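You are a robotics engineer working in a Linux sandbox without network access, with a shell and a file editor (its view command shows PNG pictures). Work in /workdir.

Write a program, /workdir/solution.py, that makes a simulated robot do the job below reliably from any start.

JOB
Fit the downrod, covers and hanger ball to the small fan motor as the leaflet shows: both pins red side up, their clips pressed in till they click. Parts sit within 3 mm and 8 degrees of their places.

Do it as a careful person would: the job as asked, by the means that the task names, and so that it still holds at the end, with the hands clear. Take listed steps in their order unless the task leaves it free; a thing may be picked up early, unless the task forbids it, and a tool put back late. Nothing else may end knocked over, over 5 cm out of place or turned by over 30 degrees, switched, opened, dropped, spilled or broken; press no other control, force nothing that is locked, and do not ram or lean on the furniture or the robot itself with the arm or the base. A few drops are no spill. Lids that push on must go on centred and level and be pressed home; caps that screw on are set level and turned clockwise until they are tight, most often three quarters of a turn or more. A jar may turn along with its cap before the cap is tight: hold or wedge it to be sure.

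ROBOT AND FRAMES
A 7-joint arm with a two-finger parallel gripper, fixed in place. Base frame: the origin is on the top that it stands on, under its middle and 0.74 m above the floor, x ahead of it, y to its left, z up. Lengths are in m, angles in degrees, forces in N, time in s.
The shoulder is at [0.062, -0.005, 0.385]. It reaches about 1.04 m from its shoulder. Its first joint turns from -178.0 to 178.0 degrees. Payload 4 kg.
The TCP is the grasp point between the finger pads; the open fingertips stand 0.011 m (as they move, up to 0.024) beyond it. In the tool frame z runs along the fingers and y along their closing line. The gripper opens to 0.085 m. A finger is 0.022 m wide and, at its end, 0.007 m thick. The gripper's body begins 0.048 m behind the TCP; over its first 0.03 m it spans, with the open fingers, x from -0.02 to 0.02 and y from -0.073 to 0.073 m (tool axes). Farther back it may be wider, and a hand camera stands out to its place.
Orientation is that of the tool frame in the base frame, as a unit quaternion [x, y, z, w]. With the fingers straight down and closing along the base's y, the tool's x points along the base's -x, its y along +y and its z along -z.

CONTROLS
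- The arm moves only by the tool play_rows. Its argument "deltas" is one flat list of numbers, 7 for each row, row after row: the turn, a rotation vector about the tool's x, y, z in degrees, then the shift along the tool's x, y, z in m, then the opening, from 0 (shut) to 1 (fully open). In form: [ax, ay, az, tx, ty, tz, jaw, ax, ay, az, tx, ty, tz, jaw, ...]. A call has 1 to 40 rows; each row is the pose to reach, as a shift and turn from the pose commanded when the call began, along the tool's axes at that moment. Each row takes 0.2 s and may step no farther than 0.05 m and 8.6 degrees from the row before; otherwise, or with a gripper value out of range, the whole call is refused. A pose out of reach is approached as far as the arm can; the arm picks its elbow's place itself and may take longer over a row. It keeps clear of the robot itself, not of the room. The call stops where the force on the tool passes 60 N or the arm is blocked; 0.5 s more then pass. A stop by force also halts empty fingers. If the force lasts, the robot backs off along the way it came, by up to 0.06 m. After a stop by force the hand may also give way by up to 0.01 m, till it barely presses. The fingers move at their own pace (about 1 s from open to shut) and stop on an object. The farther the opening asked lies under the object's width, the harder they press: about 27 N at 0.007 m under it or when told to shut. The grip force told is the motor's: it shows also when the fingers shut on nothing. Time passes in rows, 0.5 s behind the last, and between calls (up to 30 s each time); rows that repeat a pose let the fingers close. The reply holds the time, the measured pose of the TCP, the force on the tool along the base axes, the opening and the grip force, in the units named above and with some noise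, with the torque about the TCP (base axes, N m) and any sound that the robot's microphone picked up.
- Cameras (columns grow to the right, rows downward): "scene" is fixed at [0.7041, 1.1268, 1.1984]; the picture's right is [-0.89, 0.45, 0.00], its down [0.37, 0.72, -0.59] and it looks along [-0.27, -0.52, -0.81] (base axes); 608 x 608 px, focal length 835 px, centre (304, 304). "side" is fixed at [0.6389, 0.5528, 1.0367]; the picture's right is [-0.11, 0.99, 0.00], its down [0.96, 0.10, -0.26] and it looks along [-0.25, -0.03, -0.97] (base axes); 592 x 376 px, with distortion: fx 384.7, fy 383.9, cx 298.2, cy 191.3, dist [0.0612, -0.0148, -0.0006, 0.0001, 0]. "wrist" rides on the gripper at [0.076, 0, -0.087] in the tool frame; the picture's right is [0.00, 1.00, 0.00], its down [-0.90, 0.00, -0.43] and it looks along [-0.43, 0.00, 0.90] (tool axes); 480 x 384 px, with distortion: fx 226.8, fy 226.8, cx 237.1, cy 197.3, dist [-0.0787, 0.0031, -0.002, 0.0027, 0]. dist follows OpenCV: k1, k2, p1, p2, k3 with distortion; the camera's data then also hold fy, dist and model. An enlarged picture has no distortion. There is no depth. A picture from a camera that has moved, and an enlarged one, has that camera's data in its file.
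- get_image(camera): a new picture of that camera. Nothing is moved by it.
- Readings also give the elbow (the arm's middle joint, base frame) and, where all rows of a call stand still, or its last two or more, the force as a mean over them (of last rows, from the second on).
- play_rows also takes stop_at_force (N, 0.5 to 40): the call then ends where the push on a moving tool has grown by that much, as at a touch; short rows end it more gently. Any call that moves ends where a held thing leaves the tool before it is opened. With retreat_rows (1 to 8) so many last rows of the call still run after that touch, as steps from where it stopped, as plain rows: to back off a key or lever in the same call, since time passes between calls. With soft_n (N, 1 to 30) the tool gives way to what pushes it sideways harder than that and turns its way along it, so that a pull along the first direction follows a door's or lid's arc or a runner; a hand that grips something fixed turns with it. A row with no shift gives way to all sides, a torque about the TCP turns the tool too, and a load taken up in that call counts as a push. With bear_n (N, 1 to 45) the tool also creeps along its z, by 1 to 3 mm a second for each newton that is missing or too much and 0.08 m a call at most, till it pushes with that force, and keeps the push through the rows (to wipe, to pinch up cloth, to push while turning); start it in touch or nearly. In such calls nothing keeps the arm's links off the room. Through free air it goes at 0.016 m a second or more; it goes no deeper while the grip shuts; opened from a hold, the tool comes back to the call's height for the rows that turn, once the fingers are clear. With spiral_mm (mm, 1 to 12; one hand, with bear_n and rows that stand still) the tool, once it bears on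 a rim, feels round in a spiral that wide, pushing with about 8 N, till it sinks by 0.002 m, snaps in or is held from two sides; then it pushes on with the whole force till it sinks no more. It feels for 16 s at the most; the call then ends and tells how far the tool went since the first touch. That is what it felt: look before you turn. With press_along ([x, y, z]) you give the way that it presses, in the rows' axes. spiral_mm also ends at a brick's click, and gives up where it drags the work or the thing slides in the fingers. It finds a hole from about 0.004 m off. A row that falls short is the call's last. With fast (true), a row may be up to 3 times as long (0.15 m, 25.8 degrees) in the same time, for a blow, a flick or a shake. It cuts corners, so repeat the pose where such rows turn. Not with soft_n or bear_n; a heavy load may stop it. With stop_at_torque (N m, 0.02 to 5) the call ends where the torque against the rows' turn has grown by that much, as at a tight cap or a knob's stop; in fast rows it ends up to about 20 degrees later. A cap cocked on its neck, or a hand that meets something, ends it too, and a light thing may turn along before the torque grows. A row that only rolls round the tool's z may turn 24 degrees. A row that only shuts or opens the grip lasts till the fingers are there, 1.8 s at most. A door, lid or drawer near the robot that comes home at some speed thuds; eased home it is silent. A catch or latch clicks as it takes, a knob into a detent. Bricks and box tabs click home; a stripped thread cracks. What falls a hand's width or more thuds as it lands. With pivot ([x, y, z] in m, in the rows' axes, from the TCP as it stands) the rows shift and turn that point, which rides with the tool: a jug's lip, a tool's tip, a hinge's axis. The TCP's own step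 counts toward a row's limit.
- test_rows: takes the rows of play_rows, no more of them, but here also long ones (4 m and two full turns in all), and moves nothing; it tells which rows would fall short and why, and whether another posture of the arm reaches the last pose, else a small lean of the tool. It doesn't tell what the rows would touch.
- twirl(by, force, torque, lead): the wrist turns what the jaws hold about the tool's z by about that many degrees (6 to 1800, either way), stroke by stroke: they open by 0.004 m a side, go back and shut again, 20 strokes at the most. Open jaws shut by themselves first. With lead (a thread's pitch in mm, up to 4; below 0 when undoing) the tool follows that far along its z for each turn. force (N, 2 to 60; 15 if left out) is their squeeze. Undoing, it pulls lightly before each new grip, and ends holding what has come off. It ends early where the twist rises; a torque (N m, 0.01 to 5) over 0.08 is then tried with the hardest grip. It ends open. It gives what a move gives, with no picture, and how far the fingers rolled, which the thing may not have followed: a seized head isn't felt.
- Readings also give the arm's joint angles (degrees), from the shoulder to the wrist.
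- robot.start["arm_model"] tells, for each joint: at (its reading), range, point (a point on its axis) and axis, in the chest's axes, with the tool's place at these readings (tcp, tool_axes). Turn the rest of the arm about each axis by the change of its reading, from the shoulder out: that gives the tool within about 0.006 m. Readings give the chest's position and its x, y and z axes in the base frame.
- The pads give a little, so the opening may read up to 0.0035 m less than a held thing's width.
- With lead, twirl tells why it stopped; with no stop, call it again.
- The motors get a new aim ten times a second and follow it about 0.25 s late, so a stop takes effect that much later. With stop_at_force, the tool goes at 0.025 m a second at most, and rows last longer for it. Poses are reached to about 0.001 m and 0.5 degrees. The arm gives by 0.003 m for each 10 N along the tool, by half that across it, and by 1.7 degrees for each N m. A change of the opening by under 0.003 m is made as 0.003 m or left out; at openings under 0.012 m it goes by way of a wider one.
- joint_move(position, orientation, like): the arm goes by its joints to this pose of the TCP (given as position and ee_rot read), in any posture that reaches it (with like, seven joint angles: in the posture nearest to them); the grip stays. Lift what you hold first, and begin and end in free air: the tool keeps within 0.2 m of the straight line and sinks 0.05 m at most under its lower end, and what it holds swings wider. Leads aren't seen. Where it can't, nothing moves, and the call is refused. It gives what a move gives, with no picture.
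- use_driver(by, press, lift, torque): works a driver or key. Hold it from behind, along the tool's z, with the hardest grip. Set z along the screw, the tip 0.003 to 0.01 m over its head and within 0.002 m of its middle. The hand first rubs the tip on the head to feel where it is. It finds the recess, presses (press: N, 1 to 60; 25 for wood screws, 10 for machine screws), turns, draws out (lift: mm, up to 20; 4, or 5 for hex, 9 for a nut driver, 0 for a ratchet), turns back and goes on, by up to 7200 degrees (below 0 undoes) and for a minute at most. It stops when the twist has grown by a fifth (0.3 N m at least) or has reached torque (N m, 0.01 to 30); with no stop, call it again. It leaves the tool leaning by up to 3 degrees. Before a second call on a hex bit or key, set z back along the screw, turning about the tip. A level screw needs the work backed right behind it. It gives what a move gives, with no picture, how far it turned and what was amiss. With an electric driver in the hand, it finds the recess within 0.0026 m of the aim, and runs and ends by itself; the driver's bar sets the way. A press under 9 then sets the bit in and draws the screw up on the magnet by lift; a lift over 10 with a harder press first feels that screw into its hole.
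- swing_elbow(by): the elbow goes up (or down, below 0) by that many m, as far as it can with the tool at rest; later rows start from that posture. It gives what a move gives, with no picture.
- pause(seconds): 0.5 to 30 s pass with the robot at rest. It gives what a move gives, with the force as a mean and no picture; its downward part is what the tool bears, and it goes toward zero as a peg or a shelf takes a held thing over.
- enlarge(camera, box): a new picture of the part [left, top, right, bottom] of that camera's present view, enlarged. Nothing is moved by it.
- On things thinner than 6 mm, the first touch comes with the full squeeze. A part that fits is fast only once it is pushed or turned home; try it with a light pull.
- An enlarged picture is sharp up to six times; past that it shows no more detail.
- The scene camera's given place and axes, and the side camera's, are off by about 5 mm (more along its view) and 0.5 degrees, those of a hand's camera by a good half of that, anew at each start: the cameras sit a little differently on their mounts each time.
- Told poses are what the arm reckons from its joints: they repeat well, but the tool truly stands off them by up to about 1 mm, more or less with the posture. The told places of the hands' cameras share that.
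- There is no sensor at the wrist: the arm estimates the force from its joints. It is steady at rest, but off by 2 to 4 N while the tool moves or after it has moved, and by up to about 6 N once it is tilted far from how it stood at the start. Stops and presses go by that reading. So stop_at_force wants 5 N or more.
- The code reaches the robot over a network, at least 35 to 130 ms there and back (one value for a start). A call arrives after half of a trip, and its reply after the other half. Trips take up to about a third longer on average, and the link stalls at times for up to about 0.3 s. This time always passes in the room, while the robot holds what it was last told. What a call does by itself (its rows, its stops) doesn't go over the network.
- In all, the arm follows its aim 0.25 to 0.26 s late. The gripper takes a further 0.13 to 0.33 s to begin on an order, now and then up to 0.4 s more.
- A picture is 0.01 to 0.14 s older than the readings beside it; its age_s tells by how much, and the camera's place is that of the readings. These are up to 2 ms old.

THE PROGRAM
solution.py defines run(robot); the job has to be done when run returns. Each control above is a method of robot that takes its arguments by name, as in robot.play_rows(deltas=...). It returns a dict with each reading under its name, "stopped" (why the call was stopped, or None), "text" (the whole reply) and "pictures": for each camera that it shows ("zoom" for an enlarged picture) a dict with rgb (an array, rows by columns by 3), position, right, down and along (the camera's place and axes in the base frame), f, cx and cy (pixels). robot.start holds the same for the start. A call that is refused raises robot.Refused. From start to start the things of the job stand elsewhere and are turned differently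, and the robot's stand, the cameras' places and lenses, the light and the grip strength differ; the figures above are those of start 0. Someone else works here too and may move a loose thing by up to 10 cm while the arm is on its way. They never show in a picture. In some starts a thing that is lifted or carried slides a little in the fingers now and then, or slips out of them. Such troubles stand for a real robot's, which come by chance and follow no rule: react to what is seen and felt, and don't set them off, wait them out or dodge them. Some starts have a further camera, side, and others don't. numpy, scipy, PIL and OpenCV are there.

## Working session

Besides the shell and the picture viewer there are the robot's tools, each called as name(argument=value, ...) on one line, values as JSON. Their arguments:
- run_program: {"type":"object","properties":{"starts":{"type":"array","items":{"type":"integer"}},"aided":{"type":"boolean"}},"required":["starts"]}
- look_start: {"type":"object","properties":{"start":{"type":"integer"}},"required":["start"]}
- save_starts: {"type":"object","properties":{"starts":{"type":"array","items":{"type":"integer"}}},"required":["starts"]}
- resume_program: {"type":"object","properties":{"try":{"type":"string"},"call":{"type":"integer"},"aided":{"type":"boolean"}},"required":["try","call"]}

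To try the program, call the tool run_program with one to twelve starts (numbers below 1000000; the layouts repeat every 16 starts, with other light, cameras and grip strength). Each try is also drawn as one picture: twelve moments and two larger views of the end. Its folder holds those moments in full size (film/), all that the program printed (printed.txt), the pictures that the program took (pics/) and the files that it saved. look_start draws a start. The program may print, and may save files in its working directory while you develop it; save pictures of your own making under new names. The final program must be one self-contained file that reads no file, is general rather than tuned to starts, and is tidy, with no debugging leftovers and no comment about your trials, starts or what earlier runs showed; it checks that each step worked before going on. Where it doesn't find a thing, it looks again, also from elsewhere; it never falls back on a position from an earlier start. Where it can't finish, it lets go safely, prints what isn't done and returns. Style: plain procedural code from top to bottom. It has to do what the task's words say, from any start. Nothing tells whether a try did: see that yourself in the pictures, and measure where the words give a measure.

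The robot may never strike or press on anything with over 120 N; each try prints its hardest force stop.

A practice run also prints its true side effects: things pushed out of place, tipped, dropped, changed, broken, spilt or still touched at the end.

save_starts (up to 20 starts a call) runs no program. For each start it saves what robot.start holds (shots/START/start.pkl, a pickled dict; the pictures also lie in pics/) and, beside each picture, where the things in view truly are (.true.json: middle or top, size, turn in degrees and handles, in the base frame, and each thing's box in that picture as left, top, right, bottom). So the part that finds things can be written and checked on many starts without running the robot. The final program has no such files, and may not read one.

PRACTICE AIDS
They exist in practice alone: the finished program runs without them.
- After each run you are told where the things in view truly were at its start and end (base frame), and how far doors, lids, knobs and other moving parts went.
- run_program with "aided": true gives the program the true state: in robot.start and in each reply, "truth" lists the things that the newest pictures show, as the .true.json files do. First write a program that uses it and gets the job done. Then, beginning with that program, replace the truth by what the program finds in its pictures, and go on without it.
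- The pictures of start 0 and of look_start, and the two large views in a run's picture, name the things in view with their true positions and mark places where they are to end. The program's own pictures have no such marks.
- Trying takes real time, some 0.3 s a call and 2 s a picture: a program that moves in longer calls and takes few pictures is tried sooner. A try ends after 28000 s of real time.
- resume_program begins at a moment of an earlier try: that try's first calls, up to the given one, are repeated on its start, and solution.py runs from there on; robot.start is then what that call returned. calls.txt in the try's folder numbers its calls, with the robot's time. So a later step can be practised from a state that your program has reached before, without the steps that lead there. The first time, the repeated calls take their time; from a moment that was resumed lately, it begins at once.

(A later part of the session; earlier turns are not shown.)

```bash
cd /workdir && sed -n 1,135p src/g_find.py; cat t/stress.py; cat t/mock.py
```

```text
# ---------------------------------------------------------------- measuring parts

SEEN = 0.55   # the agreement from which a part counts as seen


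def tool_now():
    return rig["tool"] @ rig["drift"]


def pose_of(name):
    return tool_now() @ things[name]["T"] if things[name]["held"] else things[name]["T"]


def middle_of(name):
    return carry(pose_of(name), things[name]["shape"]["bound"][0])


def bystanders(but=None):
    """What may stand between a camera and a part."""
    return [thing for name, thing in things.items() if name != but and not thing.get("lost")]


def share_in_sight(view, name):
    return len(outline(view, things[name], bystanders())[0]) / len(things[name]["shape"]["lines"])


def both_cameras(point, size):
    wrist, scene = close_up("wrist", point, size), close_up("scene", point, size)
    scene["drift"] = wrist["drift"]
    return [wrist, scene]


def frame_size(shape):
    return 2.3 * shape["bound"][1] + 20


def doubt_resting(body, spread):
    """Doubts a pose along and about the base's axes through the middle of the part."""
    return doubt(body, spread, inverse(body["T"]) @ shift(carry(body["T"], body["shape"]["bound"][0])))


def agreement(found):
    """The share of an outline that lies on edges, over several views, each counted by how much of it it shows.

    A view that agrees counts for more than one that doesn't, since something unknown may stand in that one's way."""
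    weights = np.minimum(found[:, 1], 0.3) * (0.3 + found[:, 0])
    return float(found[:, 0] @ weights / max(weights.sum(), 0.15))


def best_fit(views, bodies, free, others, searches, enough=0.75):
    """Fits the free bodies, the drift and the scene camera to pairs of views, searching wider while a body sits badly.

    Changes nothing; returns the first body's agreement, and each unknown with its fitted pose."""
    unknowns = [*free, views[1]["lens"], *(view["drift"] for view in views[::2])]
    start, best = [u["T"] for u in unknowns], None
    for search in searches:
        found = fit([(view, body) for body in bodies for view in views], unknowns, search, others)
        quality = [agreement(rows) for rows in found.reshape(len(bodies), len(views), 2)]
        if best is None or sum(quality) > sum(best[0]) + 0.03:
            best = quality, [(u, u["T"]) for u in unknowns]
        for u, T in zip(unknowns, start):
            u["T"] = T
        if min(best[0]) > enough:
            break
    return best[0][0], best[1]


def observe(views, free, fixed=()):
    """Refits the free things to the views, and the arm's drift by the fixed ones.

    Returns the agreement of the first of the free things; if that one is not seen, nothing is changed."""
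    bodies = [things[name] for name in (*free, *fixed)]
    quality, fitted = best_fit(views, bodies, bodies[:len(free)], bystanders(), (0, 4, 12))
    if quality > SEEN:
        for unknown, T in fitted:
            unknown["T"] = T
        rig["drift"] = views[0]["drift"]["T"]
    return quality


def match(view, part, body, points, tangents, reach):
    """Slides an outline and the part's colours over the picture by up to reach mm. Returns the best score and its shift."""
    steps = int(reach * pixels_per_mm(view, body))
    scores = shift_scores(view, body, *pixels_and_normals(view, body, points, tangents), steps)
    colours = patches(part, placed(body, view), eye_pose(view)[:3, 3])
    for colour, probes in colours:
        weight = 0.35 if colour == "other" else 0.6
        scores *= 1 - weight + weight * slide([colour_maps(view)[colour]] * len(probes), project(view, probes), steps)
    _, score, _, jump = cv2.minMaxLoc(scores)
    telling = part != "pin" or any(colour == "red" for colour, _ in colours)
    return score * (1.0 if telling else 0.75), np.subtract(jump, steps)


def tint(views, part, body, others):
    """How well the colours at a part's place match its own, in the views that show them."""
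    matches = {}
    for view in views:
        for colour, probes in patches(part, placed(body, view), eye_pose(view)[:3, 3]):
            probes = probes[in_sight(view, probes, others)]
            if len(probes):
                matches.setdefault(colour, []).append(sample(colour_maps(view)[colour], project(view, probes)[None]).mean())
    return float(np.mean([np.mean(values) for values in matches.values()] or [1.0]))


def redness(views, pin):
    """How red the place of a pin's red face is, in the view that shows it best, if only as a sliver."""
    probes = np.array([circle(2, z, 4)[:, :3] + 5.5 * X for z in (6.8, 7.2, 7.6)])
    facing = [view for view in views if unit(carry(inverse(placed(pin, view)), eye_pose(view)[:3, 3]))[2] > 0.03]
    return max((sample(colour_maps(view)["red"], project(view, carry(placed(pin, view), probes))).mean(axis=1).max()
                for view in facing), default=0.0)


def likeliest(views, name, guesses, resting=False):
    """Fits the most promising of these guesses at a part. Returns the best one's agreement, its likeness and itself.

    The likeness goes by the colours and, for a part that rests on the floor, by whether it touches that."""
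    part, others, rated = kind(name), bystanders(name), []

    def promise(body):
        outlines = [(view, *outline(view, body, others)) for view in views]
        return sum(match(view, part, body, points[::2], tangents[::2], 4)[0] for view, points, tangents in outlines if len(points) > 24)

    for body in sorted(guesses, key=promise, reverse=True)[:5]:
        quality, fitted = best_fit(views, [body], [body], others, (0, 5), enough=0.9)
        body["T"] = fitted[0][1]
        flipped = dict(body, T=body["T"] @ turn(X, 180))
        if part == "pin" and redness(views, flipped) > max(0.3, redness(views, body)):
            body = flipped
        afloat = np.clip(abs(floor_distance(part, body["T"])) - 2, 0, 4) if resting else 0
        rated.append((quality, (0.4 + 0.6 * tint(views, part, body, others)) * (1 - 0.06 * afloat), body))
    return max(rated, key=lambda rating: rating[0] * rating[1])


# ---------------------------------------------------------------- finding the parts

import os, json
_start = int(os.getcwd().split('start')[-1]); _todo = json.load(open('/workdir/stress.json')).get(str(_start), {})
log('STRESS', _todo)
def true_clips():
    seen = set()
    for cam in ('wrist', 'scene'):
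        for t in rig['robot'].get_image(camera=cam).get('truth', []):
            c = carry(inverse(kit()), 1000 * np.array(t['centre']))
            if any(k in t['name'] for k in ('clip', 'pin')) and np.hypot(*c[:2]) < 60 and tuple(c) not in seen:
                seen.add(tuple(c)); log('TRUE', t['name'], c, 'yaw %.1f' % wrapped(t['yaw'] - heading(kit()[:3, 0])), 'tilt', t.get('tilt'))
_press_down = press_down
def press_down(name, line, down, length):
    if held() and _todo.pop('weak ' + name, None): log('INJECT weak'); length = misfit(name)[0] - 2.5
    return _press_down(name, line, down, length)
for _n_ in _todo.get('skip', []): SEATS.pop(_n_)
_let_go = let_go
def let_go(name):
    hurt = False
    if 'clicked' in things[name] and 'yaw ' + name in _todo:
        log('INJECT yaw'); hurt = True
        glide(turned_about(rig['aim'], pose_of(name)[:3, 3], turn(Z, _todo.pop('yaw ' + name))), pace=1, stop_at_force=6)
    if is_entered(name) and 'roll ' + name in _todo:
        log('INJECT roll'); hurt = True
        push(name, 4, 10); roll_by(name, _todo.pop('roll ' + name)); push(name, 0.5, 6)
    _let_go(name)
    if hurt: things[name]['T'] = seat_of(name)
    if kind(name) in ('pin', 'clip') and is_entered(name): true_clips()
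_travel = travel
def travel(goal):
    name = held()
    if name and 'drop ' + name in _todo:
        up = _todo.pop('drop ' + name); log('INJECT drop')
        glide(raised(rig['aim'], up))
        rig['robot'].play_rows(deltas=[0, 0, 0, 0, 0, 0, min(1, (rig['width'] + 14) / 85)])
        glide(rig['aim'], dwell=4)
    return _travel(goal)
_wrap('press_from_above', lambda *a: true_clips())
_run = run
def run(robot):
    try: _run(Traced(robot))
    except Exception:
        log(traceback.format_exc()); print(traceback.format_exc()[-400:])
    log('END real', int(time.time() - _t0))
# kinematic dry run of the whole job on true layouts: perfect vision, joint_move always follows `like`
import sys,time,core
from dev import *
class Mock:
    class Refused(Exception): pass
    def reply(s,T,q,w=None):
        s.T,s.q=T,q
        return {'position':T[:3,3]/1000,'ee_rot':Rotation.from_matrix(T[:3,:3]).as_quat(),'width':s.w/1000,'joint angles':q,'force':[0,0,0],'stopped':None,'heard':'snap'}
    def joint_move(s,position,like,orientation):
        T=shift(np.array(position)*1000); T[:3,:3]=Rotation.from_quat(orientation).as_matrix(); q=np.array(like)
        P=[chain(x)[0] for x in np.linspace(s.q,q,12)]
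        s.notes.append((max(p[2,3] for p in P),max(p[2,2] for p in P),np.abs(q-s.q).max(),held(),np.round(q).astype(int)))
        return s.reply(T,q)
    def play_rows(s,deltas,**k):
        T0,q=s.T,s.q
        for r in np.reshape(deltas,(-1,7)):
            T=T0@shift(r[3:6]*1000)@turn(r[:3]); q2=settle_near(T,q)
            if q2 is None or beyond_range(q2,-0.5).any(): s.bad.append((s.step,None if q2 is None else np.round(q2).astype(int)))
            q=q if q2 is None else q2
            if s.step in SEATS:
                w1=max(r[6]*85,s.hold)
                c=min(hand_room(T,w,[s.step]) for w in np.linspace(s.w,w1,1 if abs(w1-s.w)<1 else 8))
                if c<s.least.get(s.step,(9,))[0]: s.least[s.step]=(round(c,1),sys._getframe(2).f_code.co_name,sys._getframe(3).f_code.co_name)
        s.w=max(r[6]*85,s.hold)
        return s.reply(T,q)
    def pause(s,seconds): return s.reply(s.T,s.q)
core.observe=lambda *a,**k: 0.9
core.both_cameras=lambda *a: [None,None]
core.likeliest=lambda v,n,g,**k:(0,0,g[0])
core.best_fit=lambda *a,**k:(0.9,[])
core.recognise=lambda *a,**k: True
_share=core.share_in_sight
core.share_in_sight=lambda v,n: 1.0 if v is None else _share(v,n)
_st=core.stations_of
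def st(name):
    r=_st(name)
    if 'clip' in name and r[0][2]!=44: print('   ',name,'station',r[0],core.shows_clip(name,[s for s in r if s[0]<0]),'cam',np.round(carry(inverse(kit()),camera_pose(rig['cameras']['scene'])[:3,3])))
    if name=='ball': print('    ball stations',len(r))
    return r
core.stations_of=st
_pt=core.plan_taking
def pt_(name,goals,*a):
    r=_pt(name,goals,*a)
    if r and (r[2] is not None or r[1]['short']): print('   ',name,'relay' if r[2] is not None else 'short',pt(inverse(kit())@r[2]) if r[2] is not None else '',('makeshift' if r[0]['makeshift'] else ''),'w %.0f'%r[0]['width'],pt(r[0]['T']))
    return r
core.plan_taking=pt_
_pick=core.pick
def pick(name,way):
    m=rig['robot']; m.hold=0; m.next=way['width']; return _pick(name,way)
core.pick=pick
_sj=core.set_jaws
def sj(o):
    m=rig['robot']
    if sys._getframe(1).f_code.co_name=='_pick' or sys._getframe(1).f_code.co_name=='pick': m.hold=m.next
    _sj(o)
core.set_jaws=sj
import os
def click_home(name):
    push(name,0 if not os.environ.get('WEAK') else 1.5,5)
    if not os.environ.get('WEAK'): things[name]['clicked']=True
    if os.environ.get('ROLL'): rig['roll_next']=True
_ic=core.inspect_clip
def ic(name):
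    _ic(name)
    if rig.pop('roll_next',0):
        pin=SEATS[name][0]; R=seat_of(pin)@turn(X,float(os.environ['ROLL']))@inverse(seat_of(pin))
        for n in (pin,name): things[n]['T']=R@things[n]['T']
core.inspect_clip=ic
_br=core.best_reach
def br(name,ways):
    w=_br(name,ways); print('   ',name,'reach',pt(w['T']),'cost %.0f'%w['cost']); return w
core.best_reach=br
_pd=core.press_down
def pd(name,line,down,length):
    glide(shift(line+1.5*down-rig['tool'][:3,3])@rig['aim']); things[name]['clicked']=True; return True
core.sees_standing=lambda n,v: True
core.press_down=pd
core.click_home=click_home
for n in map(int,sys.argv[1:]):
    world(n); m=Mock(); m.T,m.q,m.w,m.hold,m.notes,m.bad=rig['tool'],rig['joints'],85,0,[],[]; rig['robot']=m; m.least={}
    for a,b in (('pin 1','lower pin'),('pin 2','upper pin'),('clip 1','lower clip'),('clip 2','upper clip')): things[b]=things.pop(a)
    t=time.process_time(); print("layout",n,flush=True)
    try:
        m.step='over'; over(-230,-50)
        for name in SEATS:
            m.step=name; m.notes=[]; fit_part(name)
            for z,up,dq,h,q in m.notes:
                if up>-0.2 or dq>250 or (h and z>450): print('   ',name,'held' if h else 'free','z %.0f up %.2f dq %.0f'%(z,up,dq),q)
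    except Trouble as e: print('   FAILED',name,e)
    print('   least',{k:v for k,v in m.least.items() if v[0]<1})
    seen=set(); print('   bad',[b for b in m.bad if not (b[0] in seen or seen.add(b[0]))],'cpu %.0f'%(time.process_time()-t),flush=True)
```

```bash
cd /workdir && cat t/full.py; cat t/pinst.py; cat edit.py; cat build.sh; ls runs | tail -15
```

```text
_run = run
def run(robot):
    try: _run(Traced(robot))
    except Exception:
        log(traceback.format_exc()); print(traceback.format_exc()[-400:])
    log('END real', int(time.time() - _t0))
# in-hand tip position of pins at lift and at each station; whether the entry was blocked
import re,sys,glob,numpy as np
from dev import *
def P(txt):
    v=[np.array(x.split(),float) for x in re.findall(r'\[([^\]]*)\]',txt)[:2]]
    T=shift(v[0]); T[:3,:3]=Rotation.from_euler('ZYX',v[1],degrees=True).as_matrix(); return T
for f in sorted(sum((glob.glob(f'runs/{p}_start*/log.txt') for p in sys.argv[1:]),[])):
    L=open(f).read().split('\n')
    for i,l in enumerate(L):
        m=re.match(r'>> bring_in (\w+) pin',l)
        if not m: continue
        name=m[1]+' pin'; j=max(k for k in range(i) if L[k].startswith('>> lift'))
        plan=[x for x in L[:j] if x.startswith('PLAN '+name)][-1]
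        tip=np.array([-43.2,0,0]); D=np.eye(4); out=[]; k=j; blocked=0; first=None
        while not L[k].startswith(('>> let_go','TROUBLE','END','>> lay')):
            x=L[k]
            if x.startswith('>> slide_home') and first is None: first=k
            if x.startswith('OBSERVE') and "['"+name in x:
                sh=eval(re.search(r'(\[\[.*\]\])',x)[1]); D=D@P(L[k+1].split('change')[1]) 
                c=carry(P(L[k+1].split('change')[1]),tip)-tip
                mis=re.search(r'misfit \[([^\]]*)\]',L[k+1]); mis=np.array(mis[1].split(),float) if mis else [99]
                if first is None: out.append('%+.1f/%+.1f(%.2f,%.2f|%.2f)'%(c[0],c[2],sh[0][0],sh[1][0],sh[1][1]))
                elif mis[0]>41: blocked+=1
            k+=1
        g=re.search(r"\('\[([^\]]*)\] \[([^\]]*)\]",plan)
        print(f[5:8],f.split('start')[1][:3],name[0],'yaw/lean',np.array(g[2].split(),float)[:2].round().astype(int).tolist(),' '.join(out),'BLOCKED %d'%blocked if blocked else '',L[k][:30] if L[k].startswith('TROUBLE') else '')
def sub(path, a, b, n=1):
    path='/workdir/src/'+path if '/' not in path else path
    s=open(path).read(); assert s.count(a)==1 or (n==0 and s.count(a)), (path,s.count(a),a); open(path,'w').write(s.replace(a,b))
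def redef(path, name, text):
    """replace a top-level function"""
    import re
    path='/workdir/src/'+path; s=open(path).read()
    m=re.search(r'^def %s\(.*?(?=^\S|\Z)'%name, s, re.S|re.M); 
    a=s.index('def %s('%name); m=re.compile(r'\n(?=\S)').search(s,a+4); b=m.end() if m else len(s)
    open(path,'w').write(s[:a]+(text.strip('\n')+('\n\n\n' if m else '\n') if text else '')+s[b:])
#!/bin/bash
# build.sh [test.py]: concatenates src into solution.py (with dev tracing and a test's run() if given); always refreshes core.py
cd /workdir; cat src/*.py > core.py
if [ -n "$1" ]; then cat core.py t/trace.py $1 > solution.py; else cp core.py solution.py; fi
python3 -m py_compile solution.py
029_start221
029_start222
029_start223
030_start175
030_start191
030_start199
030_start212
030_start215
030_start218
030_start220
030_start222
030_start224
030_start225
030_start226
030_start227
```

```bash
cd /workdir && ./build.sh t/stress.py && python3 -m t.pinst 026 027 029 030 | grep -E " u yaw|BLOCKED" | cut -c1-190
```

```text
026 188 u yaw/lean [180, 0] +1.1/-2.3(0.81,0.90|0.56) -0.4/+0.8(0.86,0.88|0.95) +0.0/+0.1(0.88,0.87|0.87) +0.0/+0.1(0.88,0.88|0.85)  
026 189 u yaw/lean [0, 10] +0.8/-1.2(0.88,0.64|0.78) -0.7/-0.4(0.82,0.74|0.26) -0.7/-0.4(0.85,0.88|0.27) +0.6/+0.3(0.85,0.86|0.28)  
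026 190 u yaw/lean [0, 0] -0.5/-0.1(0.92,0.95|0.50) +0.2/+0.1(0.84,0.85|0.93) -0.3/-0.2(0.84,0.87|0.93) -0.1/-0.2(0.86,0.81|0.91)  
026 191 u yaw/lean [0, 0] -0.9/-0.6(0.90,0.88|1.00) +0.5/-1.6(0.77,0.73|0.21) -0.2/-2.1(0.85,0.70|0.19) +0.2/-1.8(0.86,0.79|0.19) BLOCKED 1 TROUBLE the upper pin does not
026 192 u yaw/lean [0, 10] -1.0/+0.0(0.73,0.94|0.78) -0.3/-0.2(0.82,0.86|0.96) +0.3/+0.3(0.80,0.83|0.77) +0.0/-0.1(0.82,0.86|0.74)  
026 193 u yaw/lean [0, 0] -0.8/-0.8(0.84,0.90|1.00) +0.2/+0.5(0.85,0.89|0.91) -0.3/-0.4(0.82,0.91|0.91) -0.4/-0.6(0.83,0.93|0.93)  
026 194 u yaw/lean [180, 0] -0.1/+0.4(0.84,0.76|0.63) -0.4/+0.6(0.94,1.00|0.05) -0.1/+0.2(0.93,1.00|0.05) -0.3/+0.7(0.94,1.00|0.05)  
026 195 u yaw/lean [0, 0] -0.3/-0.7(0.89,0.79|0.35) -0.5/-0.5(0.83,0.68|0.45) +0.2/+0.2(0.85,0.63|0.44) -0.6/-0.4(0.89,0.68|0.44)  
026 196 u yaw/lean [0, 10] +0.2/+0.3(0.87,0.70|0.49) +0.8/+0.5(0.85,0.35|0.19) -0.8/-0.5(0.87,0.71|0.24) +0.1/+0.1(0.84,0.80|0.21)  
026 197 u yaw/lean [0, 0] -1.1/-1.4(0.82,0.77|0.31) -0.3/-0.6(0.72,0.63|0.14) +0.2/-0.2(0.83,0.51|0.05) +0.2/-0.3(0.70,0.82|0.11) -0.2/+0.4(0.84,0.00|0.00) BLOCKED 1 
026 197 u yaw/lean [0, 0] -1.1/-1.4(0.82,0.77|0.31) -0.3/-0.6(0.72,0.63|0.14) +0.2/-0.2(0.83,0.51|0.05) +0.2/-0.3(0.70,0.82|0.11) -0.2/+0.4(0.84,0.00|0.00) BLOCKED 1 
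026 198 u yaw/lean [0, 0] -0.5/+0.7(0.89,0.73|0.19) -0.7/-0.5(0.87,0.78|0.27) -0.1/-0.1(0.91,0.79|0.26) +0.0/+0.0(0.91,0.83|0.29) BLOCKED 1 
027 202 u yaw/lean [0, 10] -0.4/-0.3(0.81,0.87|1.00) -0.1/+1.4(0.82,0.00|0.00) -0.7/-0.7(0.87,0.57|0.10) -0.8/-0.9(0.88,0.78|0.10) BLOCKED 1 
027 205 u yaw/lean [0, 10] -0.5/+0.2(0.83,0.85|0.88) -0.2/+0.1(0.82,0.86|0.98) -0.1/-0.1(0.83,0.87|0.79) -0.1/-0.1(0.84,0.85|0.78)  
027 206 u yaw/lean [180, -25] -0.5/-0.2(0.95,0.88|1.00) -0.2/-0.4(0.85,0.72|0.20) -0.2/-0.6(0.80,0.64|0.15) +0.0/+0.1(0.86,0.65|0.16)  
027 207 u yaw/lean [0, 0] -1.1/-0.2(0.80,0.72|0.25) -0.5/-0.4(0.78,0.83|0.06) -0.3/-0.2(0.80,0.65|0.09) -0.3/-0.1(0.79,0.80|0.07)  
027 208 u yaw/lean [0, 10] -0.2/-0.1(0.81,0.81|0.87) +0.1/-0.2(0.86,0.87|0.45) -0.5/-0.3(0.87,0.86|0.46) -0.3/-0.0(0.89,0.93|0.46)  
027 210 u yaw/lean [180, 0] -0.3/-0.1(0.90,0.85|0.91) -0.2/+0.3(0.88,0.89|0.95) +0.0/-0.0(0.90,0.92|0.95) +0.1/-0.1(0.89,0.91|0.91)  
027 211 u yaw/lean [0, 0] -1.2/-1.1(0.88,0.76|0.44) -0.2/+0.1(0.86,0.79|0.49) +0.0/-0.1(0.87,0.76|0.48) -0.7/-0.7(0.83,0.76|0.50) +0.7/+0.7(0.86,0.77|0.48) +0.0/-0.0(0.87,0.77|0.48) +0.0/+0.
027 211 u yaw/lean [0, 0] -1.2/-1.1(0.88,0.76|0.44) -0.2/+0.1(0.86,0.79|0.49) +0.0/-0.1(0.87,0.76|0.48) -0.7/-0.7(0.83,0.76|0.50) +0.7/+0.7(0.86,0.77|0.48) +0.0/-0.0(0.87,0.77|0.48) +0.0/+0.
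029 213 u yaw/lean [0, 10] -0.3/-0.9(0.75,0.94|0.49) -0.6/-0.4(0.86,0.85|0.33) -0.2/-0.0(0.87,0.79|0.34) +0.0/+0.1(0.87,0.85|0.36)  
029 214 u yaw/lean [0, 0] -0.3/-0.2(0.93,0.86|0.80) -0.7/-0.7(0.91,0.93|0.98) -0.7/-0.8(0.91,0.89|0.98) +0.3/+0.4(0.89,0.91|0.92)  
029 215 u yaw/lean [0, 10] +0.2/-0.3(0.88,0.89|0.34) +0.5/+0.3(0.90,0.87|0.27) -0.3/-0.2(0.90,0.85|0.27) +0.1/+0.0(0.90,0.82|0.27)  
029 216 u yaw/lean [0, 0] -1.0/-1.2(0.90,0.87|0.38) -1.6/-1.2(0.91,0.85|0.48) -0.1/-0.1(0.89,0.88|0.49) -0.5/-0.3(0.92,0.80|0.50) +0.3/+0.2(0.92,0.84|0.49)  
029 216 u yaw/lean [0, 0] -1.0/-1.2(0.90,0.87|0.38) -1.6/-1.2(0.91,0.85|0.48) -0.1/-0.1(0.89,0.88|0.49) -0.5/-0.3(0.92,0.80|0.50) +0.3/+0.2(0.92,0.84|0.49)  
029 218 l yaw/lean [0, 18] +0.0/+1.0(0.87,0.90|0.94) -0.1/-2.3(0.89,0.00|0.00) -0.4/-1.7(0.81,0.87|0.06) -0.2/-0.2(0.82,0.00|0.00) BLOCKED 5 TROUBLE the lower pin does not
029 218 u yaw/lean [0, 10] -0.8/-0.1(0.81,0.85|1.00) -0.6/-0.4(0.87,0.53|0.05) -0.2/-0.2(0.87,0.62|0.06) -0.2/-0.2(0.87,0.52|0.06)  
029 219 u yaw/lean [0, 10] -0.3/-0.4(0.83,0.87|0.90) -0.4/-1.9(0.93,0.66|0.23) +0.0/-0.1(0.91,0.69|0.21) -0.1/+0.0(0.92,0.71|0.28)  
029 221 u yaw/lean [0, 10] -1.3/-0.3(0.84,0.93|0.57) -0.8/-0.4(0.88,0.80|0.23) -0.1/-0.0(0.87,0.80|0.24) -0.3/-0.1(0.90,0.72|0.24)  
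029 223 u yaw/lean [0, 0] -0.9/-0.1(0.90,0.81|0.38) +0.2/-2.8(0.84,0.71|0.44) -0.4/-0.5(0.85,0.76|0.45) -0.7/-0.3(0.87,0.78|0.49)  
030 175 u yaw/lean [0, 0] +0.2/-0.1(0.83,0.71|0.10) +0.0/-2.1(0.81,0.73|0.16) +0.3/-1.5(0.71,0.46|0.22) +0.5/+1.5(0.72,0.83|0.10) BLOCKED 14 TROUBLE the upper pin does not
030 175 u yaw/lean [0, 0] +0.1/-0.3(0.86,0.82|0.42) +0.4/+0.4(0.68,0.67|0.06) -0.1/-2.9(0.85,0.74|0.26) +0.8/-2.0(0.84,0.60|0.16) BLOCKED 14 TROUBLE the upper pin does not
030 175 u yaw/lean [0, 0] +0.3/-2.1(0.81,0.82|0.43) -0.3/-1.4(0.88,0.69|0.11) -0.6/-1.4(0.85,0.69|0.10) -0.4/-1.3(0.71,0.55|0.17) BLOCKED 13 TROUBLE the upper pin does not
030 175 u yaw/lean [0, 0] -0.2/+0.1(0.93,0.81|0.42) +0.2/+0.3(0.85,0.70|0.08) +0.0/+0.2(0.83,0.63|0.14) +0.0/+0.2(0.85,0.63|0.14) BLOCKED 7 TROUBLE the upper pin does not
030 175 u yaw/lean [0, 0] -0.4/-0.1(0.89,0.85|0.40) -0.3/-0.3(0.86,0.80|0.11) +0.5/+0.7(0.76,0.73|0.10) +0.1/+0.3(0.75,0.76|0.10) BLOCKED 13 TROUBLE the upper pin does not
030 175 u yaw/lean [0, 0] -0.9/-0.8(0.92,0.83|0.43) +0.6/-1.8(0.74,0.62|0.12) -0.2/-0.3(0.70,0.72|0.13) -0.3/-0.3(0.75,0.68|0.10) BLOCKED 14 TROUBLE the upper pin does not
030 175 u yaw/lean [0, 10] -0.6/-0.4(0.85,0.79|0.46) +0.5/+0.0(0.90,0.47|0.26) -0.7/-1.8(0.59,0.44|0.12) +0.4/+1.9(0.73,0.41|0.16)  
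030 191 u yaw/lean [0, 0] -0.7/-1.4(0.91,0.78|0.29) -0.1/+0.0(0.85,0.73|0.19) +0.0/-0.1(0.87,0.73|0.17) +0.0/+0.0(0.90,0.69|0.18) BLOCKED 1 
030 199 u yaw/lean [0, 0] -0.7/-0.2(0.90,0.78|0.31) -0.6/-0.6(0.85,0.82|0.27) +0.1/+0.1(0.86,0.83|0.29) +0.2/+0.3(0.90,0.77|0.29)  
030 212 u yaw/lean [0, 10] -1.0/-0.4(0.89,0.89|0.56) -0.1/-0.1(0.91,0.77|0.05) -0.4/-0.2(0.90,0.76|0.05) -0.3/-0.1(0.92,0.70|0.05)  
030 215 u yaw/lean [0, 10] -0.2/-0.8(0.90,0.93|0.35) +0.3/+0.2(0.90,0.83|0.28) +0.5/+0.5(0.88,0.89|0.24) -0.4/-0.3(0.88,0.84|0.25)  
030 218 u yaw/lean [0, 10] -0.7/-0.1(0.84,0.84|1.00) -0.2/-0.3(0.90,0.52|0.06) -0.2/-0.3(0.89,0.58|0.06) -0.2/-0.2(0.88,0.58|0.06)  
030 220 u yaw/lean [180, 0] +0.8/+0.3(0.87,0.79|0.99) -0.2/+0.4(0.90,0.93|0.96) +0.0/-0.1(0.90,0.89|0.96) +0.2/-0.1(0.90,0.92|0.89)  
030 222 u yaw/lean [0, 0] +0.4/-0.2(0.84,0.89|0.06) -1.0/-0.9(0.85,0.91|0.30) -0.8/-0.6(0.89,0.86|0.28) +1.2/+1.0(0.83,0.70|0.28) -0.9/-0.8(0.88,0.90|0.30) -1.0/-0.6(0.88,0.76|0.37)  
030 222 u yaw/lean [0, 0] +0.4/-0.2(0.84,0.89|0.06) -1.0/-0.9(0.85,0.91|0.30) -0.8/-0.6(0.89,0.86|0.28) +1.2/+1.0(0.83,0.70|0.28) -0.9/-0.8(0.88,0.90|0.30) -1.0/-0.6(0.88,0.76|0.37)  
030 224 u yaw/lean [0, 10] +0.3/-0.2(0.79,0.82|0.88) -0.3/-0.2(0.80,0.88|0.93) -0.1/-0.1(0.80,0.88|0.79) -0.2/-0.1(0.80,0.87|0.74)  
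030 225 u yaw/lean [180, 0] -0.4/+0.2(0.93,0.85|1.00) -0.1/+0.5(0.92,0.74|0.49) +0.0/-0.1(0.94,0.75|0.49) +0.0/+0.1(0.94,0.78|0.51)  
030 226 u yaw/lean [180, 0] +0.1/+0.1(0.84,0.86|0.77) +0.3/-0.9(0.86,0.60|0.15) +0.0/+0.3(0.83,0.49|0.19) -0.2/+0.3(0.88,0.51|0.15)  
030 227 u yaw/lean [0, 10] -1.6/-0.5(0.84,0.93|1.00) -0.5/-0.9(0.84,0.85|0.93) -0.2/+0.4(0.90,0.84|0.77) +0.0/+0.1(0.88,0.81|0.74)  
```

```bash
cd /workdir && cat t/tpin.py; cat dev.py; cat t/trace.py; cat sl.sh
```

```text
# truth of loose things (kit frame of the log) in saved views: t.tpin RUN WORD ids...
import sys,pickle
from dev import *
run,word=sys.argv[1:3]
for n in sys.argv[3:]:
    d=pickle.load(open(f'runs/{run}/view{int(n):03d}.pkl','rb')); K=d['things']['board'][0]
    print(n,d['camera'],[(np.round(carry(inverse(K),1000*np.array(t['centre'])),1).tolist(),round(wrapped(t['yaw']-heading(K[:3,0])),1),t.get('tilt')) for t in d['truth'] or [] if word in t['name']])
import json,numpy as np,cv2
from PIL import Image
def load(path):
    c=json.load(open(path[:-4]+'.json')); c={k:(np.array(v) if isinstance(v,list) else v) for k,v in c.items()}
    c['rgb']=np.array(Image.open(path).convert('RGB')); return c
def pr(c,P):
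    d=np.array(P)-c['position']; z=d@c['along']
    return np.stack([c['f']*(d@c['right'])/z+c['cx']-.5,c['f']*(d@c['down'])/z+c['cy']-.5],-1)
def rect(c,O,ex,ey,xr,yr,res=0.1,grid=5,shift=(0,0)):
    """rectified picture on a plane, mm grid"""
    xs=np.arange(xr[0],xr[1],res); ys=np.arange(yr[1],yr[0],-res)
    X,Y=np.meshgrid(xs,ys); P=np.array(O)+(X[...,None]*np.array(ex)+Y[...,None]*np.array(ey))/1000
    uv=(pr(c,P)+shift).astype(np.float32); im=cv2.remap(c['rgb'],uv[...,0],uv[...,1],cv2.INTER_CUBIC)
    ov=im.copy()
    for x in range(int(np.ceil(xr[0]/grid))*grid,int(xr[1]),grid):
        u=int(round((x-xr[0])/res)); cv2.line(ov,(u,0),(u,len(ys)),(0,255,255),1); 
    for y in range(int(np.ceil(yr[0]/grid))*grid,int(yr[1]),grid):
        v=int(round((yr[1]-y)/res)); cv2.line(ov,(0,v),(len(xs),v),(0,255,255),1)
    im=cv2.addWeighted(im,.75,ov,.25,0)
    for x in range(int(np.ceil(xr[0]/grid))*grid,int(xr[1]),grid): cv2.putText(im,str(x),(int((x-xr[0])/res)+1,10),0,.35,(255,0,255))
    for y in range(int(np.ceil(yr[0]/grid))*grid,int(yr[1]),grid): cv2.putText(im,str(y),(0,int((yr[1]-y)/res)-1),0,.35,(255,0,255))
    return im
def tile(ims,cols,out):
    h=max(i.shape[0] for i in ims);w=max(i.shape[1] for i in ims)
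    W=np.zeros((h*((len(ims)+cols-1)//cols),w*cols,3),np.uint8)
    for k,i in enumerate(ims): W[(k//cols)*h:(k//cols)*h+i.shape[0],(k%cols)*w:(k%cols)*w+i.shape[1]]=i
    Image.fromarray(W).save(out)
import pickle,core
from core import *
np.set_printoptions(precision=2,suppress=True,linewidth=200)
def lenses(): return dict(wrist=estimate(np.eye(4),[3,3,4,.3,.3,.3]),scene=estimate(np.eye(4),[5,5,10,.5,.5,.5]))
def view(run,n,lens=None):
    d=pickle.load(open(f'runs/{run}/view{n:03d}.pkl','rb')); p=d['picture']; p['rgb']=cv2.imdecode(p['rgb'],1)
    if lens is None:
        lens=lenses()
        for k in lens: lens[k]['T']=d['lens'][k]
    if 'arm' not in rig: set_up(types.SimpleNamespace(start=pickle.load(open('shots/0/start.pkl','rb'))))
    if 'arm' in d: rig['arm']=d['arm']
    rig['joints']=d['joints'] if 'joints' in d else (postures(d['tool'],np.zeros(7)) or [np.zeros(7)])[0]
    rig.update(tool=d['tool'],width=d['width'],mount=d['mount'],lens=lens,drift=d.get('drift',np.eye(4)))
    v=make_view(p,d['camera']); v.update(id=n,things=d['things'],truth=d['truth'],call=d['call'],reading=d['tool']); return v
def draw(v,bodies=(),scale=1,others=(),text='',crop=None):
    im=cv2.resize(v['rgb'],None,fx=scale,fy=scale,interpolation=cv2.INTER_CUBIC if scale>1 else cv2.INTER_AREA)
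    for b in bodies:
        P,T=outline(v,b,[o for o in others if o is not b])
        for u in (project(v,carry(placed(b,v),P))+.5)*scale-.5: im[min(int(round(u[1])),im.shape[0]-1),min(int(round(u[0])),im.shape[1]-1)]=(255,0,255)
    if crop: im=np.ascontiguousarray(im[int(crop[1]*scale):int(crop[3]*scale),int(crop[0]*scale):int(crop[2]*scale)])
    cv2.putText(im,f"{v.get('id','')} {text}",(2,12),0,.45,(0,255,255)); return im
def pt(T): return '%s %s'%(np.round(T[:3,3],2),np.round(Rotation.from_matrix(T[:3,:3]).as_euler('ZYX',degrees=True),2))
from scipy.spatial import cKDTree
from scipy.optimize import least_squares
def refine(pairs,unknowns,par,rebuild,reaches=(6,4,3,2),others=(),psig=2.0):
    """joint fit of poses and shape parameters; rebuild(par) resets the bodies' shapes"""
    keys=list(par); p00=np.array([par[k] for k in keys],float)
    for reach in reaches:
        rebuild(par); obs=[]; pairs=[(v,b) for v,b in pairs if len(outline(v,b,[o for o in others if o is not b])[0])>3]
        for v,b in pairs:
            P,T=outline(v,b,[o for o in others if o is not b]); px,n=pixels_and_normals(v,b,P,T); o,c=nearest_edges(v,px,n,reach)
            obs.append((P,T,px+o[:,None]*n,n,np.sqrt(c)))
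        T0=[u['T'].copy() for u in unknowns]; last=[None]
        def res(x):
            if last[0] is None or np.any(last[0]!=x[:len(keys)]):
                par.update(zip(keys,x)); rebuild(par); last[0]=x[:len(keys)].copy()
            out=[(x[:len(keys)]-p00)/psig]
            for i,u in enumerate(unknowns):
                d=x[len(keys)+6*i:][:6]; u['T']=T0[i]@shift(d[:3])@turn(d[3:]); E=inverse(u['prior'])@u['T']; out.append(np.r_[E[:3,3],turn_vector(E)]/u['spread'])
            for (v,b),(P,T,t,n,c) in zip(pairs,obs):
                Q,U=edges_from(b['shape'],carry(inverse(placed(b,v)),eye_pose(v)[:3,3]))
                j=cKDTree(np.c_[Q,3*U]).query(np.c_[P,3*T])[1]
                Q=Q[j]+U[j]*np.sum((P-Q[j])*U[j],1)[:,None]
                r=np.sum((project(v,carry(placed(b,v),Q))-t)*n,1); s=0.4*reach
                out.append(c*r/np.sqrt(1+(r/s)**2))
            return np.concatenate(out)
        x=np.r_[[par[k] for k in keys],np.zeros(6*len(unknowns))]
        for it in range(3):
            r=res(x); J=np.array([(res(x+0.004*e)-r)/0.004 for e in np.eye(len(x))]).T
            d=np.linalg.lstsq(J,-r,rcond=None)[0]
            x=min((x+a*d for a in (0,.1,.3,.6,1)),key=lambda y:np.sum(res(y)**2))
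        res(x)
    print({k:round(float(v),2) for k,v in par.items()},np.array([support(v,b,others) for v,b in pairs]))

import types,glob
def truth_of(n):
    tr={}
    for f in sorted(glob.glob(f'shots/{n}/pics/*.true.json')):
        for t in json.load(open(f))['things']: tr[(t['name'],tuple(t['centre']))]=t
    return list(tr.values())
def true_things(tr):
    out={}
    rod=[t for t in tr if 'short' in t['name']][0]
    K=shift(rod['centre'][0]*1000,rod['centre'][1]*1000,0)@turn(Z,rod['yaw']-25)@shift(-175,-65,0)
    for n in ('motor','board','holders'): out[n]=estimate(K,[1,1,.4,.05,.05,.3],SHAPES[n])
    k=0
    for t in tr:
        n=t['name'].split()[-1].replace('downrod','rod'); T=shift(np.array(t['centre'])*1000)@turn(Z,t['yaw'])
        if n=='pin':
            k+=1; R=turn(Y,-t['tilt']) if t['tilt']<60 else turn(Y,-5)@turn(X,90)
            out['pin %d'%k]=estimate(T@R@shift(16,0,0),[1]*6,SHAPES['pin'])
        elif n in ('rod','cover','ring','canopy','ball'):
            if t['tilt']>2: T=shift(T[:3,3])@turn(K[:3,0],t['tilt'])
            out[n]=estimate(T@shift(0,0,-SHAPES[n]['bound'][0][2]),[1]*6,SHAPES[n])
    for i,(x,y) in enumerate(CLIP_BLOCKS): out['clip %d'%(i+1)]=estimate(K@shift(x,y-3.5,13.2)@turn(X,1.),[1]*6,SHAPES['clip'])
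    return out
def world(n):
    st=pickle.load(open(f'shots/{n}/start.pkl','rb')); set_up(types.SimpleNamespace(start=st)); things.update(true_things(truth_of(n))); return st
def state(run,n):
    s=pickle.load(open(f'runs/{run}/state{n:03d}.pkl','rb')); rig.clear(); things.clear(); rig.update(s['rig'])
    for k,t in s['things'].items(): things[k]=dict(t,shape=SHAPES[k.split()[-1]])


# ======== development tracing
import pickle, time, traceback
np.set_printoptions(precision=1, suppress=True, linewidth=200)
_log = [None]; _n = [0]; _t0 = time.time()
def log(*a):
    if _log[0] is None: _log[0] = open('log.txt', 'a', buffering=1)
    print(*a, file=_log[0])
def pose_text(T):
    return '%s %s' % (np.round(T[:3, 3], 1), np.round(Rotation.from_matrix(T[:3, :3]).as_euler('ZYX', degrees=True), 1))
def in_kit(T):
    return inverse(kit()) @ T if 'motor' in things else T
class Traced:
    def __init__(s, robot): s.r = robot; s.start = robot.start; s.Refused = robot.Refused; s.n = 0
    def __getattr__(s, name):
        def call(**k):
            extra = {a: b for a, b in k.items() if a not in ('deltas', 'position', 'orientation', 'like')}
            try: r = getattr(s.r, name)(**k)
            except s.Refused as e:
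                log('  REFUSED', name, e, np.round(k.get('like', 0))); raise
            s.n += 1
            if 'position' in r:
                T = shift(1000 * np.array(r['position'])); T[:3, :3] = Rotation.from_quat(r['ee_rot']).as_matrix()
                known = ('stopped', 'text', 't', 'position', 'ee_rot', 'force', 'wrist_torque', 'width', 'grasp_force', 'joint angles', 'elbow', "joints allow a turn about the tool's z of", 'chest position', 'chest axes', 'truth', 'pictures')
                log(' #%d' % s.n, name[:5], extra or '', 't', r['t'], pose_text(in_kit(T)), 'F', in_kit(np.eye(4))[:3, :3] @ r['force'], 'w', round(r['width'] * 1000, 1), ('STOP ' + r['stopped'][11:50]) if r['stopped'] else '', {a: b for a, b in r.items() if a not in known and a != 'mean force' and not a.startswith('stopped')} or '', np.round(r['joint angles']).astype(int) if name == 'joint_move' else '')
            else: log(' #%d' % s.n, name, k.get('camera', r['text'][:200]))
            if 'truth' in r: rig['truth'] = r['truth']
            return r
        return call
_make_view = make_view
def make_view(picture, camera):
    v = _make_view(picture, camera); _n[0] += 1; v['id'] = _n[0]
    with open('view%03d.pkl' % _n[0], 'wb') as f:
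        pickle.dump(dict(picture={k: (cv2.imencode('.png', np.asarray(x).astype(np.uint8))[1] if k == 'rgb' else x) for k, x in picture.items()}, camera=camera, joints=rig['joints'], arm=rig['arm'], tool=rig['tool'], width=rig['width'], mount=rig['mount'], drift=rig['drift'], call=getattr(rig['robot'], 'n', 0),
                         lens={k: l['T'] for k, l in rig['lens'].items()}, things={k: (t['T'], t['held']) for k, t in things.items()}, truth=rig.get('truth')), f)
    log('   view', _n[0], camera)
    return v

def checkpoint(label):
    n = rig['robot'].n
    state = dict(rig={k: v for k, v in rig.items() if k != 'robot' and not isinstance(k, tuple)}, things={k: {a: b for a, b in t.items() if a != 'shape'} for k, t in things.items()}, n=n, view=_n[0])
    pickle.dump(state, open('state%03d.pkl' % n, 'wb')); log('==== checkpoint', label, 'call', n)
def restore(robot, run, n):
    state = pickle.load(open('/workdir/runs/%s/state%03d.pkl' % (run, n), 'rb'))
    rig.clear(); things.clear(); rig.update(state['rig'], robot=Traced(robot)); rig['robot'].n = state['n']; _n[0] = state['view']
    for k, t in state['things'].items(): things[k] = dict(t, shape=SHAPES[k.split()[-1]])
    log('restored', run, n, 'off by', np.array(robot.start['position']) * 1000 - rig['tool'][:3, 3] if 'position' in robot.start else '')

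def _wrap(name, after):
    f = globals()[name]
    def g(*a, **k):
        t = time.process_time(); before = {n: th['T'] for n, th in things.items()}
        r = f(*a, **k)
        try: after(r, before, time.process_time() - t, *a, **k)
        except Exception as e: log('trace hook failed', name, repr(e))
        return r
    globals()[name] = g
_last = {}
_wrap('fit', lambda r, b, t, *a, **k: _last.update(found=r.round(2).tolist()))
def _obs(r, before, t, views, free, fixed=()):
    log('OBSERVE', 'ok' if r > SEEN else 'BAD', free, list(fixed), '%.2f' % r, _last['found'][:2], 'drift', pose_text(rig['drift']))
    for n in free:
        m = ''
        if n in SEATS and SEATS[n][0] in things and misfit(n)[1] < 40: m = 'misfit %s' % np.round(misfit(n), 1)
        log('     ', n, 'change', pose_text(inverse(before[n]) @ things[n]['T']), 'now', pose_text(in_kit(pose_of(n))), m)
_wrap('observe', _obs)
def _lik(r, before, t, views, name, guesses, resting=False):
    log('LIKELIEST', name, 'of', len(guesses), 'q %.2f colour %.2f' % r[:2], pose_text(inverse(things[name]['T']) @ r[2]['T'] if r[2]['held'] else in_kit(r[2]['T'])), 'cpu %.0f' % t)
_wrap('likeliest', _lik)
_wrap('recognise', lambda r, b, t, name, T, fallen=None: log('RECOGNISE', name, r, fallen, pose_text(in_kit(T)), 'cpu %.0f' % t))
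_wrap('finds_it_slid', lambda r, b, t, name: log('SLID?', name, r))
_wrap('stations_of', lambda r, b, t, name: log('STATIONS', name, np.round(r[:2]).tolist()) if 'clip' in name else None)
_wrap('shows_clip', lambda r, b, t, name, s: log('shows', s[0], r))
def _plan(r, before, t, name, goals, *a, **k):
    log('PLAN', name, 'cpu %.0f' % t, None if r is None else (pose_text(r[0]['T']), 'w %.0f cost %.0f' % (r[0]['width'], r[0]['cost']), 'place ' + pose_text(in_kit(r[2])) if r[2] is not None else 'direct short %.0f roll %.0f' % (r[1]['short'], r[1]['roll'])))
_wrap('plan_taking', _plan)
_wrap('calibrate', lambda *a: log('CALIBRATE', _last['found'], pose_text(rig['lens']['wrist']['T'])))
_wrap('calibrate_scene_camera', lambda *a: log('SCENE', _last['found'], pose_text(rig['lens']['scene']['T'])))
_wrap('survey', lambda *a: checkpoint('survey'))
def _done(r, b, t, name):
    log('DONE', name, np.round(misfit(name), 1), pose_text(in_kit(pose_of(name)))); rig['done'] = rig.get('done', []) + [name]; checkpoint(name)
_wrap('fit_part', _done)
def _announce(name):
    f = globals()[name]
    def g(*a, **k):
        log('>>', name, *[x for x in a if isinstance(x, (str, float, int))]); return f(*a, **k)
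    globals()[name] = g
for _f in ('pick', 'lift', 'lay_down', 'bring_in', 'slide_home', 'click_home', 'let_go', 'recover', 'put_aside', 'inspect_pin', 'find_hole', 'press_down', 'roll_upright', 'stand_tall', 'search', 'press_from_above', 'square_up', 'right_pin', 'inspect_clip'): _announce(_f)
def _trouble(self, *a): log('TROUBLE', *a); Exception.__init__(self, *a)
Trouble.__init__ = _trouble
#!/bin/bash
# sl.sh RUN FROMPATTERN NLINES [nth]: compact log excerpt
n=$(grep -n -- "$2" runs/$1/log.txt | sed -n "${4:-1}p" | cut -d: -f1)
tail -n +$n runs/$1/log.txt | grep -v "enlarge\|pause\|get_image\|view.*scene\|rod change" | sed 's/  */ /g; s/\. / /g; s/\.\]/]/g; s/OBSERVE//; s/drift.*//; s/.stop_at_force.: //; s/change.*now//; s/row.*//; s/play_//; s/view \([0-9]*\) wrist/v\1/; s/\[ /[/g; s/ \]/]/g' | cut -c1-150 | head -$3 | awk '{ if ($1 ~ /^v[0-9]/ || $1=="ok" || $1=="BAD") printf "%s", $0; else print }'
```

```bash
cd /workdir && grep -n -E "^>> (bring_in|lift|slide_home) upper pin|SLID|TROUBLE|^PLAN upper pin" runs/030_start175/log.txt | cut -c1-200 | tail -50
```

```text
2454:SLID? upper pin False
2510:TROUBLE the upper pin does not slide home
2539:PLAN upper pin cpu 8 ('[11.5  0.  21.7] [  0.   0. 180.]', 'w 12 cost -12', 'direct short 0 roll 0')
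2559:>> lift upper pin
2569:>> bring_in upper pin
2609:>> slide_home upper pin
2843:TROUBLE the upper pin does not slide home
2872:PLAN upper pin cpu 7 ('[11.5  0.  21.7] [  0.   0. 180.]', 'w 12 cost -12', 'direct short 0 roll 0')
2892:>> lift upper pin
2902:>> bring_in upper pin
2926:SLID? upper pin False
2948:>> slide_home upper pin
3168:SLID? upper pin True
3196:TROUBLE the upper pin does not slide home
3204:TROUBLE the upper pin slipped out of the fingers
3222:PLAN upper pin cpu 0 None
3223:PLAN upper pin cpu 11 ('[ 11.5 -21.7  -0. ] [180.   0.  90.]', 'w 14 cost -12', 'place [  67.1 -130.6   15. ] [143.9  -3.3 -89.9]')
3235:TROUBLE the upper pin is not seen where it was
3253:PLAN upper pin cpu 0 None
3254:PLAN upper pin cpu 14 ('[ 15.6 -21.8   0. ] [ 10.   0. -90.]', 'w 14 cost -4', 'place [  93.  -149.2   15. ] [-35.4  -3.8 -89.8]')
3265:PLAN upper pin cpu 0 None
3266:PLAN upper pin cpu 16 ('[  5.5 -28.3   6.6] [  90.  -65. -180.]', 'w 11 cost 38', 'place [  93.  -149.2   15.2] [-35.3  -4.1 -88.6]')
3280:PLAN upper pin cpu 0 None
3281:PLAN upper pin cpu 14 ('[ 15.6 -21.8   0. ] [ 10.   0. -90.]', 'w 14 cost -4', 'place [  93.1 -149.2   15. ] [-35.1  -4.1 -90.4]')
3295:PLAN upper pin cpu 0 None
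3296:PLAN upper pin cpu 13 ('[  5.5 -29.6   3.9] [  90.  -65. -180.]', 'w 11 cost 42', 'place [  93.  -149.2   15.1] [-35.3  -3.9 -88.9]')
3320:>> lift upper pin
3335:SLID? upper pin False
3362:PLAN upper pin cpu 0 None
3363:PLAN upper pin cpu 3 ('[ 5.5 21.2 19.8] [-90. -45. 180.]', 'w 11 cost 24', 'place [  93.8 -147.9   16.5] [-30.   -6.6  -0. ]')
3384:>> lift upper pin
3411:SLID? upper pin False
3428:PLAN upper pin cpu 0 None
3429:PLAN upper pin cpu 47 ('[ 11.5  -0.  -21.7] [ 0.  0. -0.]', 'w 12 cost -12', 'place [  95.7 -137.2   16.2] [ 10.   -6.1 179.5]')
3451:>> lift upper pin
3466:SLID? upper pin False
3491:PLAN upper pin cpu 0 None
3492:PLAN upper pin cpu 38 ('[-26.1  -0.  -24. ] [180. -35.   0.]', 'w 6 cost 58', 'place [  80. -140.   20.] [-133.6   90.   -23.6]')
3515:>> lift upper pin
3530:SLID? upper pin False
3559:PLAN upper pin cpu 0 None
3560:PLAN upper pin cpu 2 ('[-34.9   0.   20.7] [  0. -55. 180.]', 'w 6 cost 58', 'place [  93.8 -132.    16.5] [30.  -6.6 -0. ]')
3581:>> lift upper pin
3623:PLAN upper pin cpu 5 ('[15.6  0.  20.3] [  0.  10. 180.]', 'w 12 cost -10', 'direct short 0 roll 0')
3645:>> lift upper pin
3655:>> bring_in upper pin
3679:SLID? upper pin False
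3695:SLID? upper pin False
3707:>> slide_home upper pin
3827:SLID? upper pin True
```

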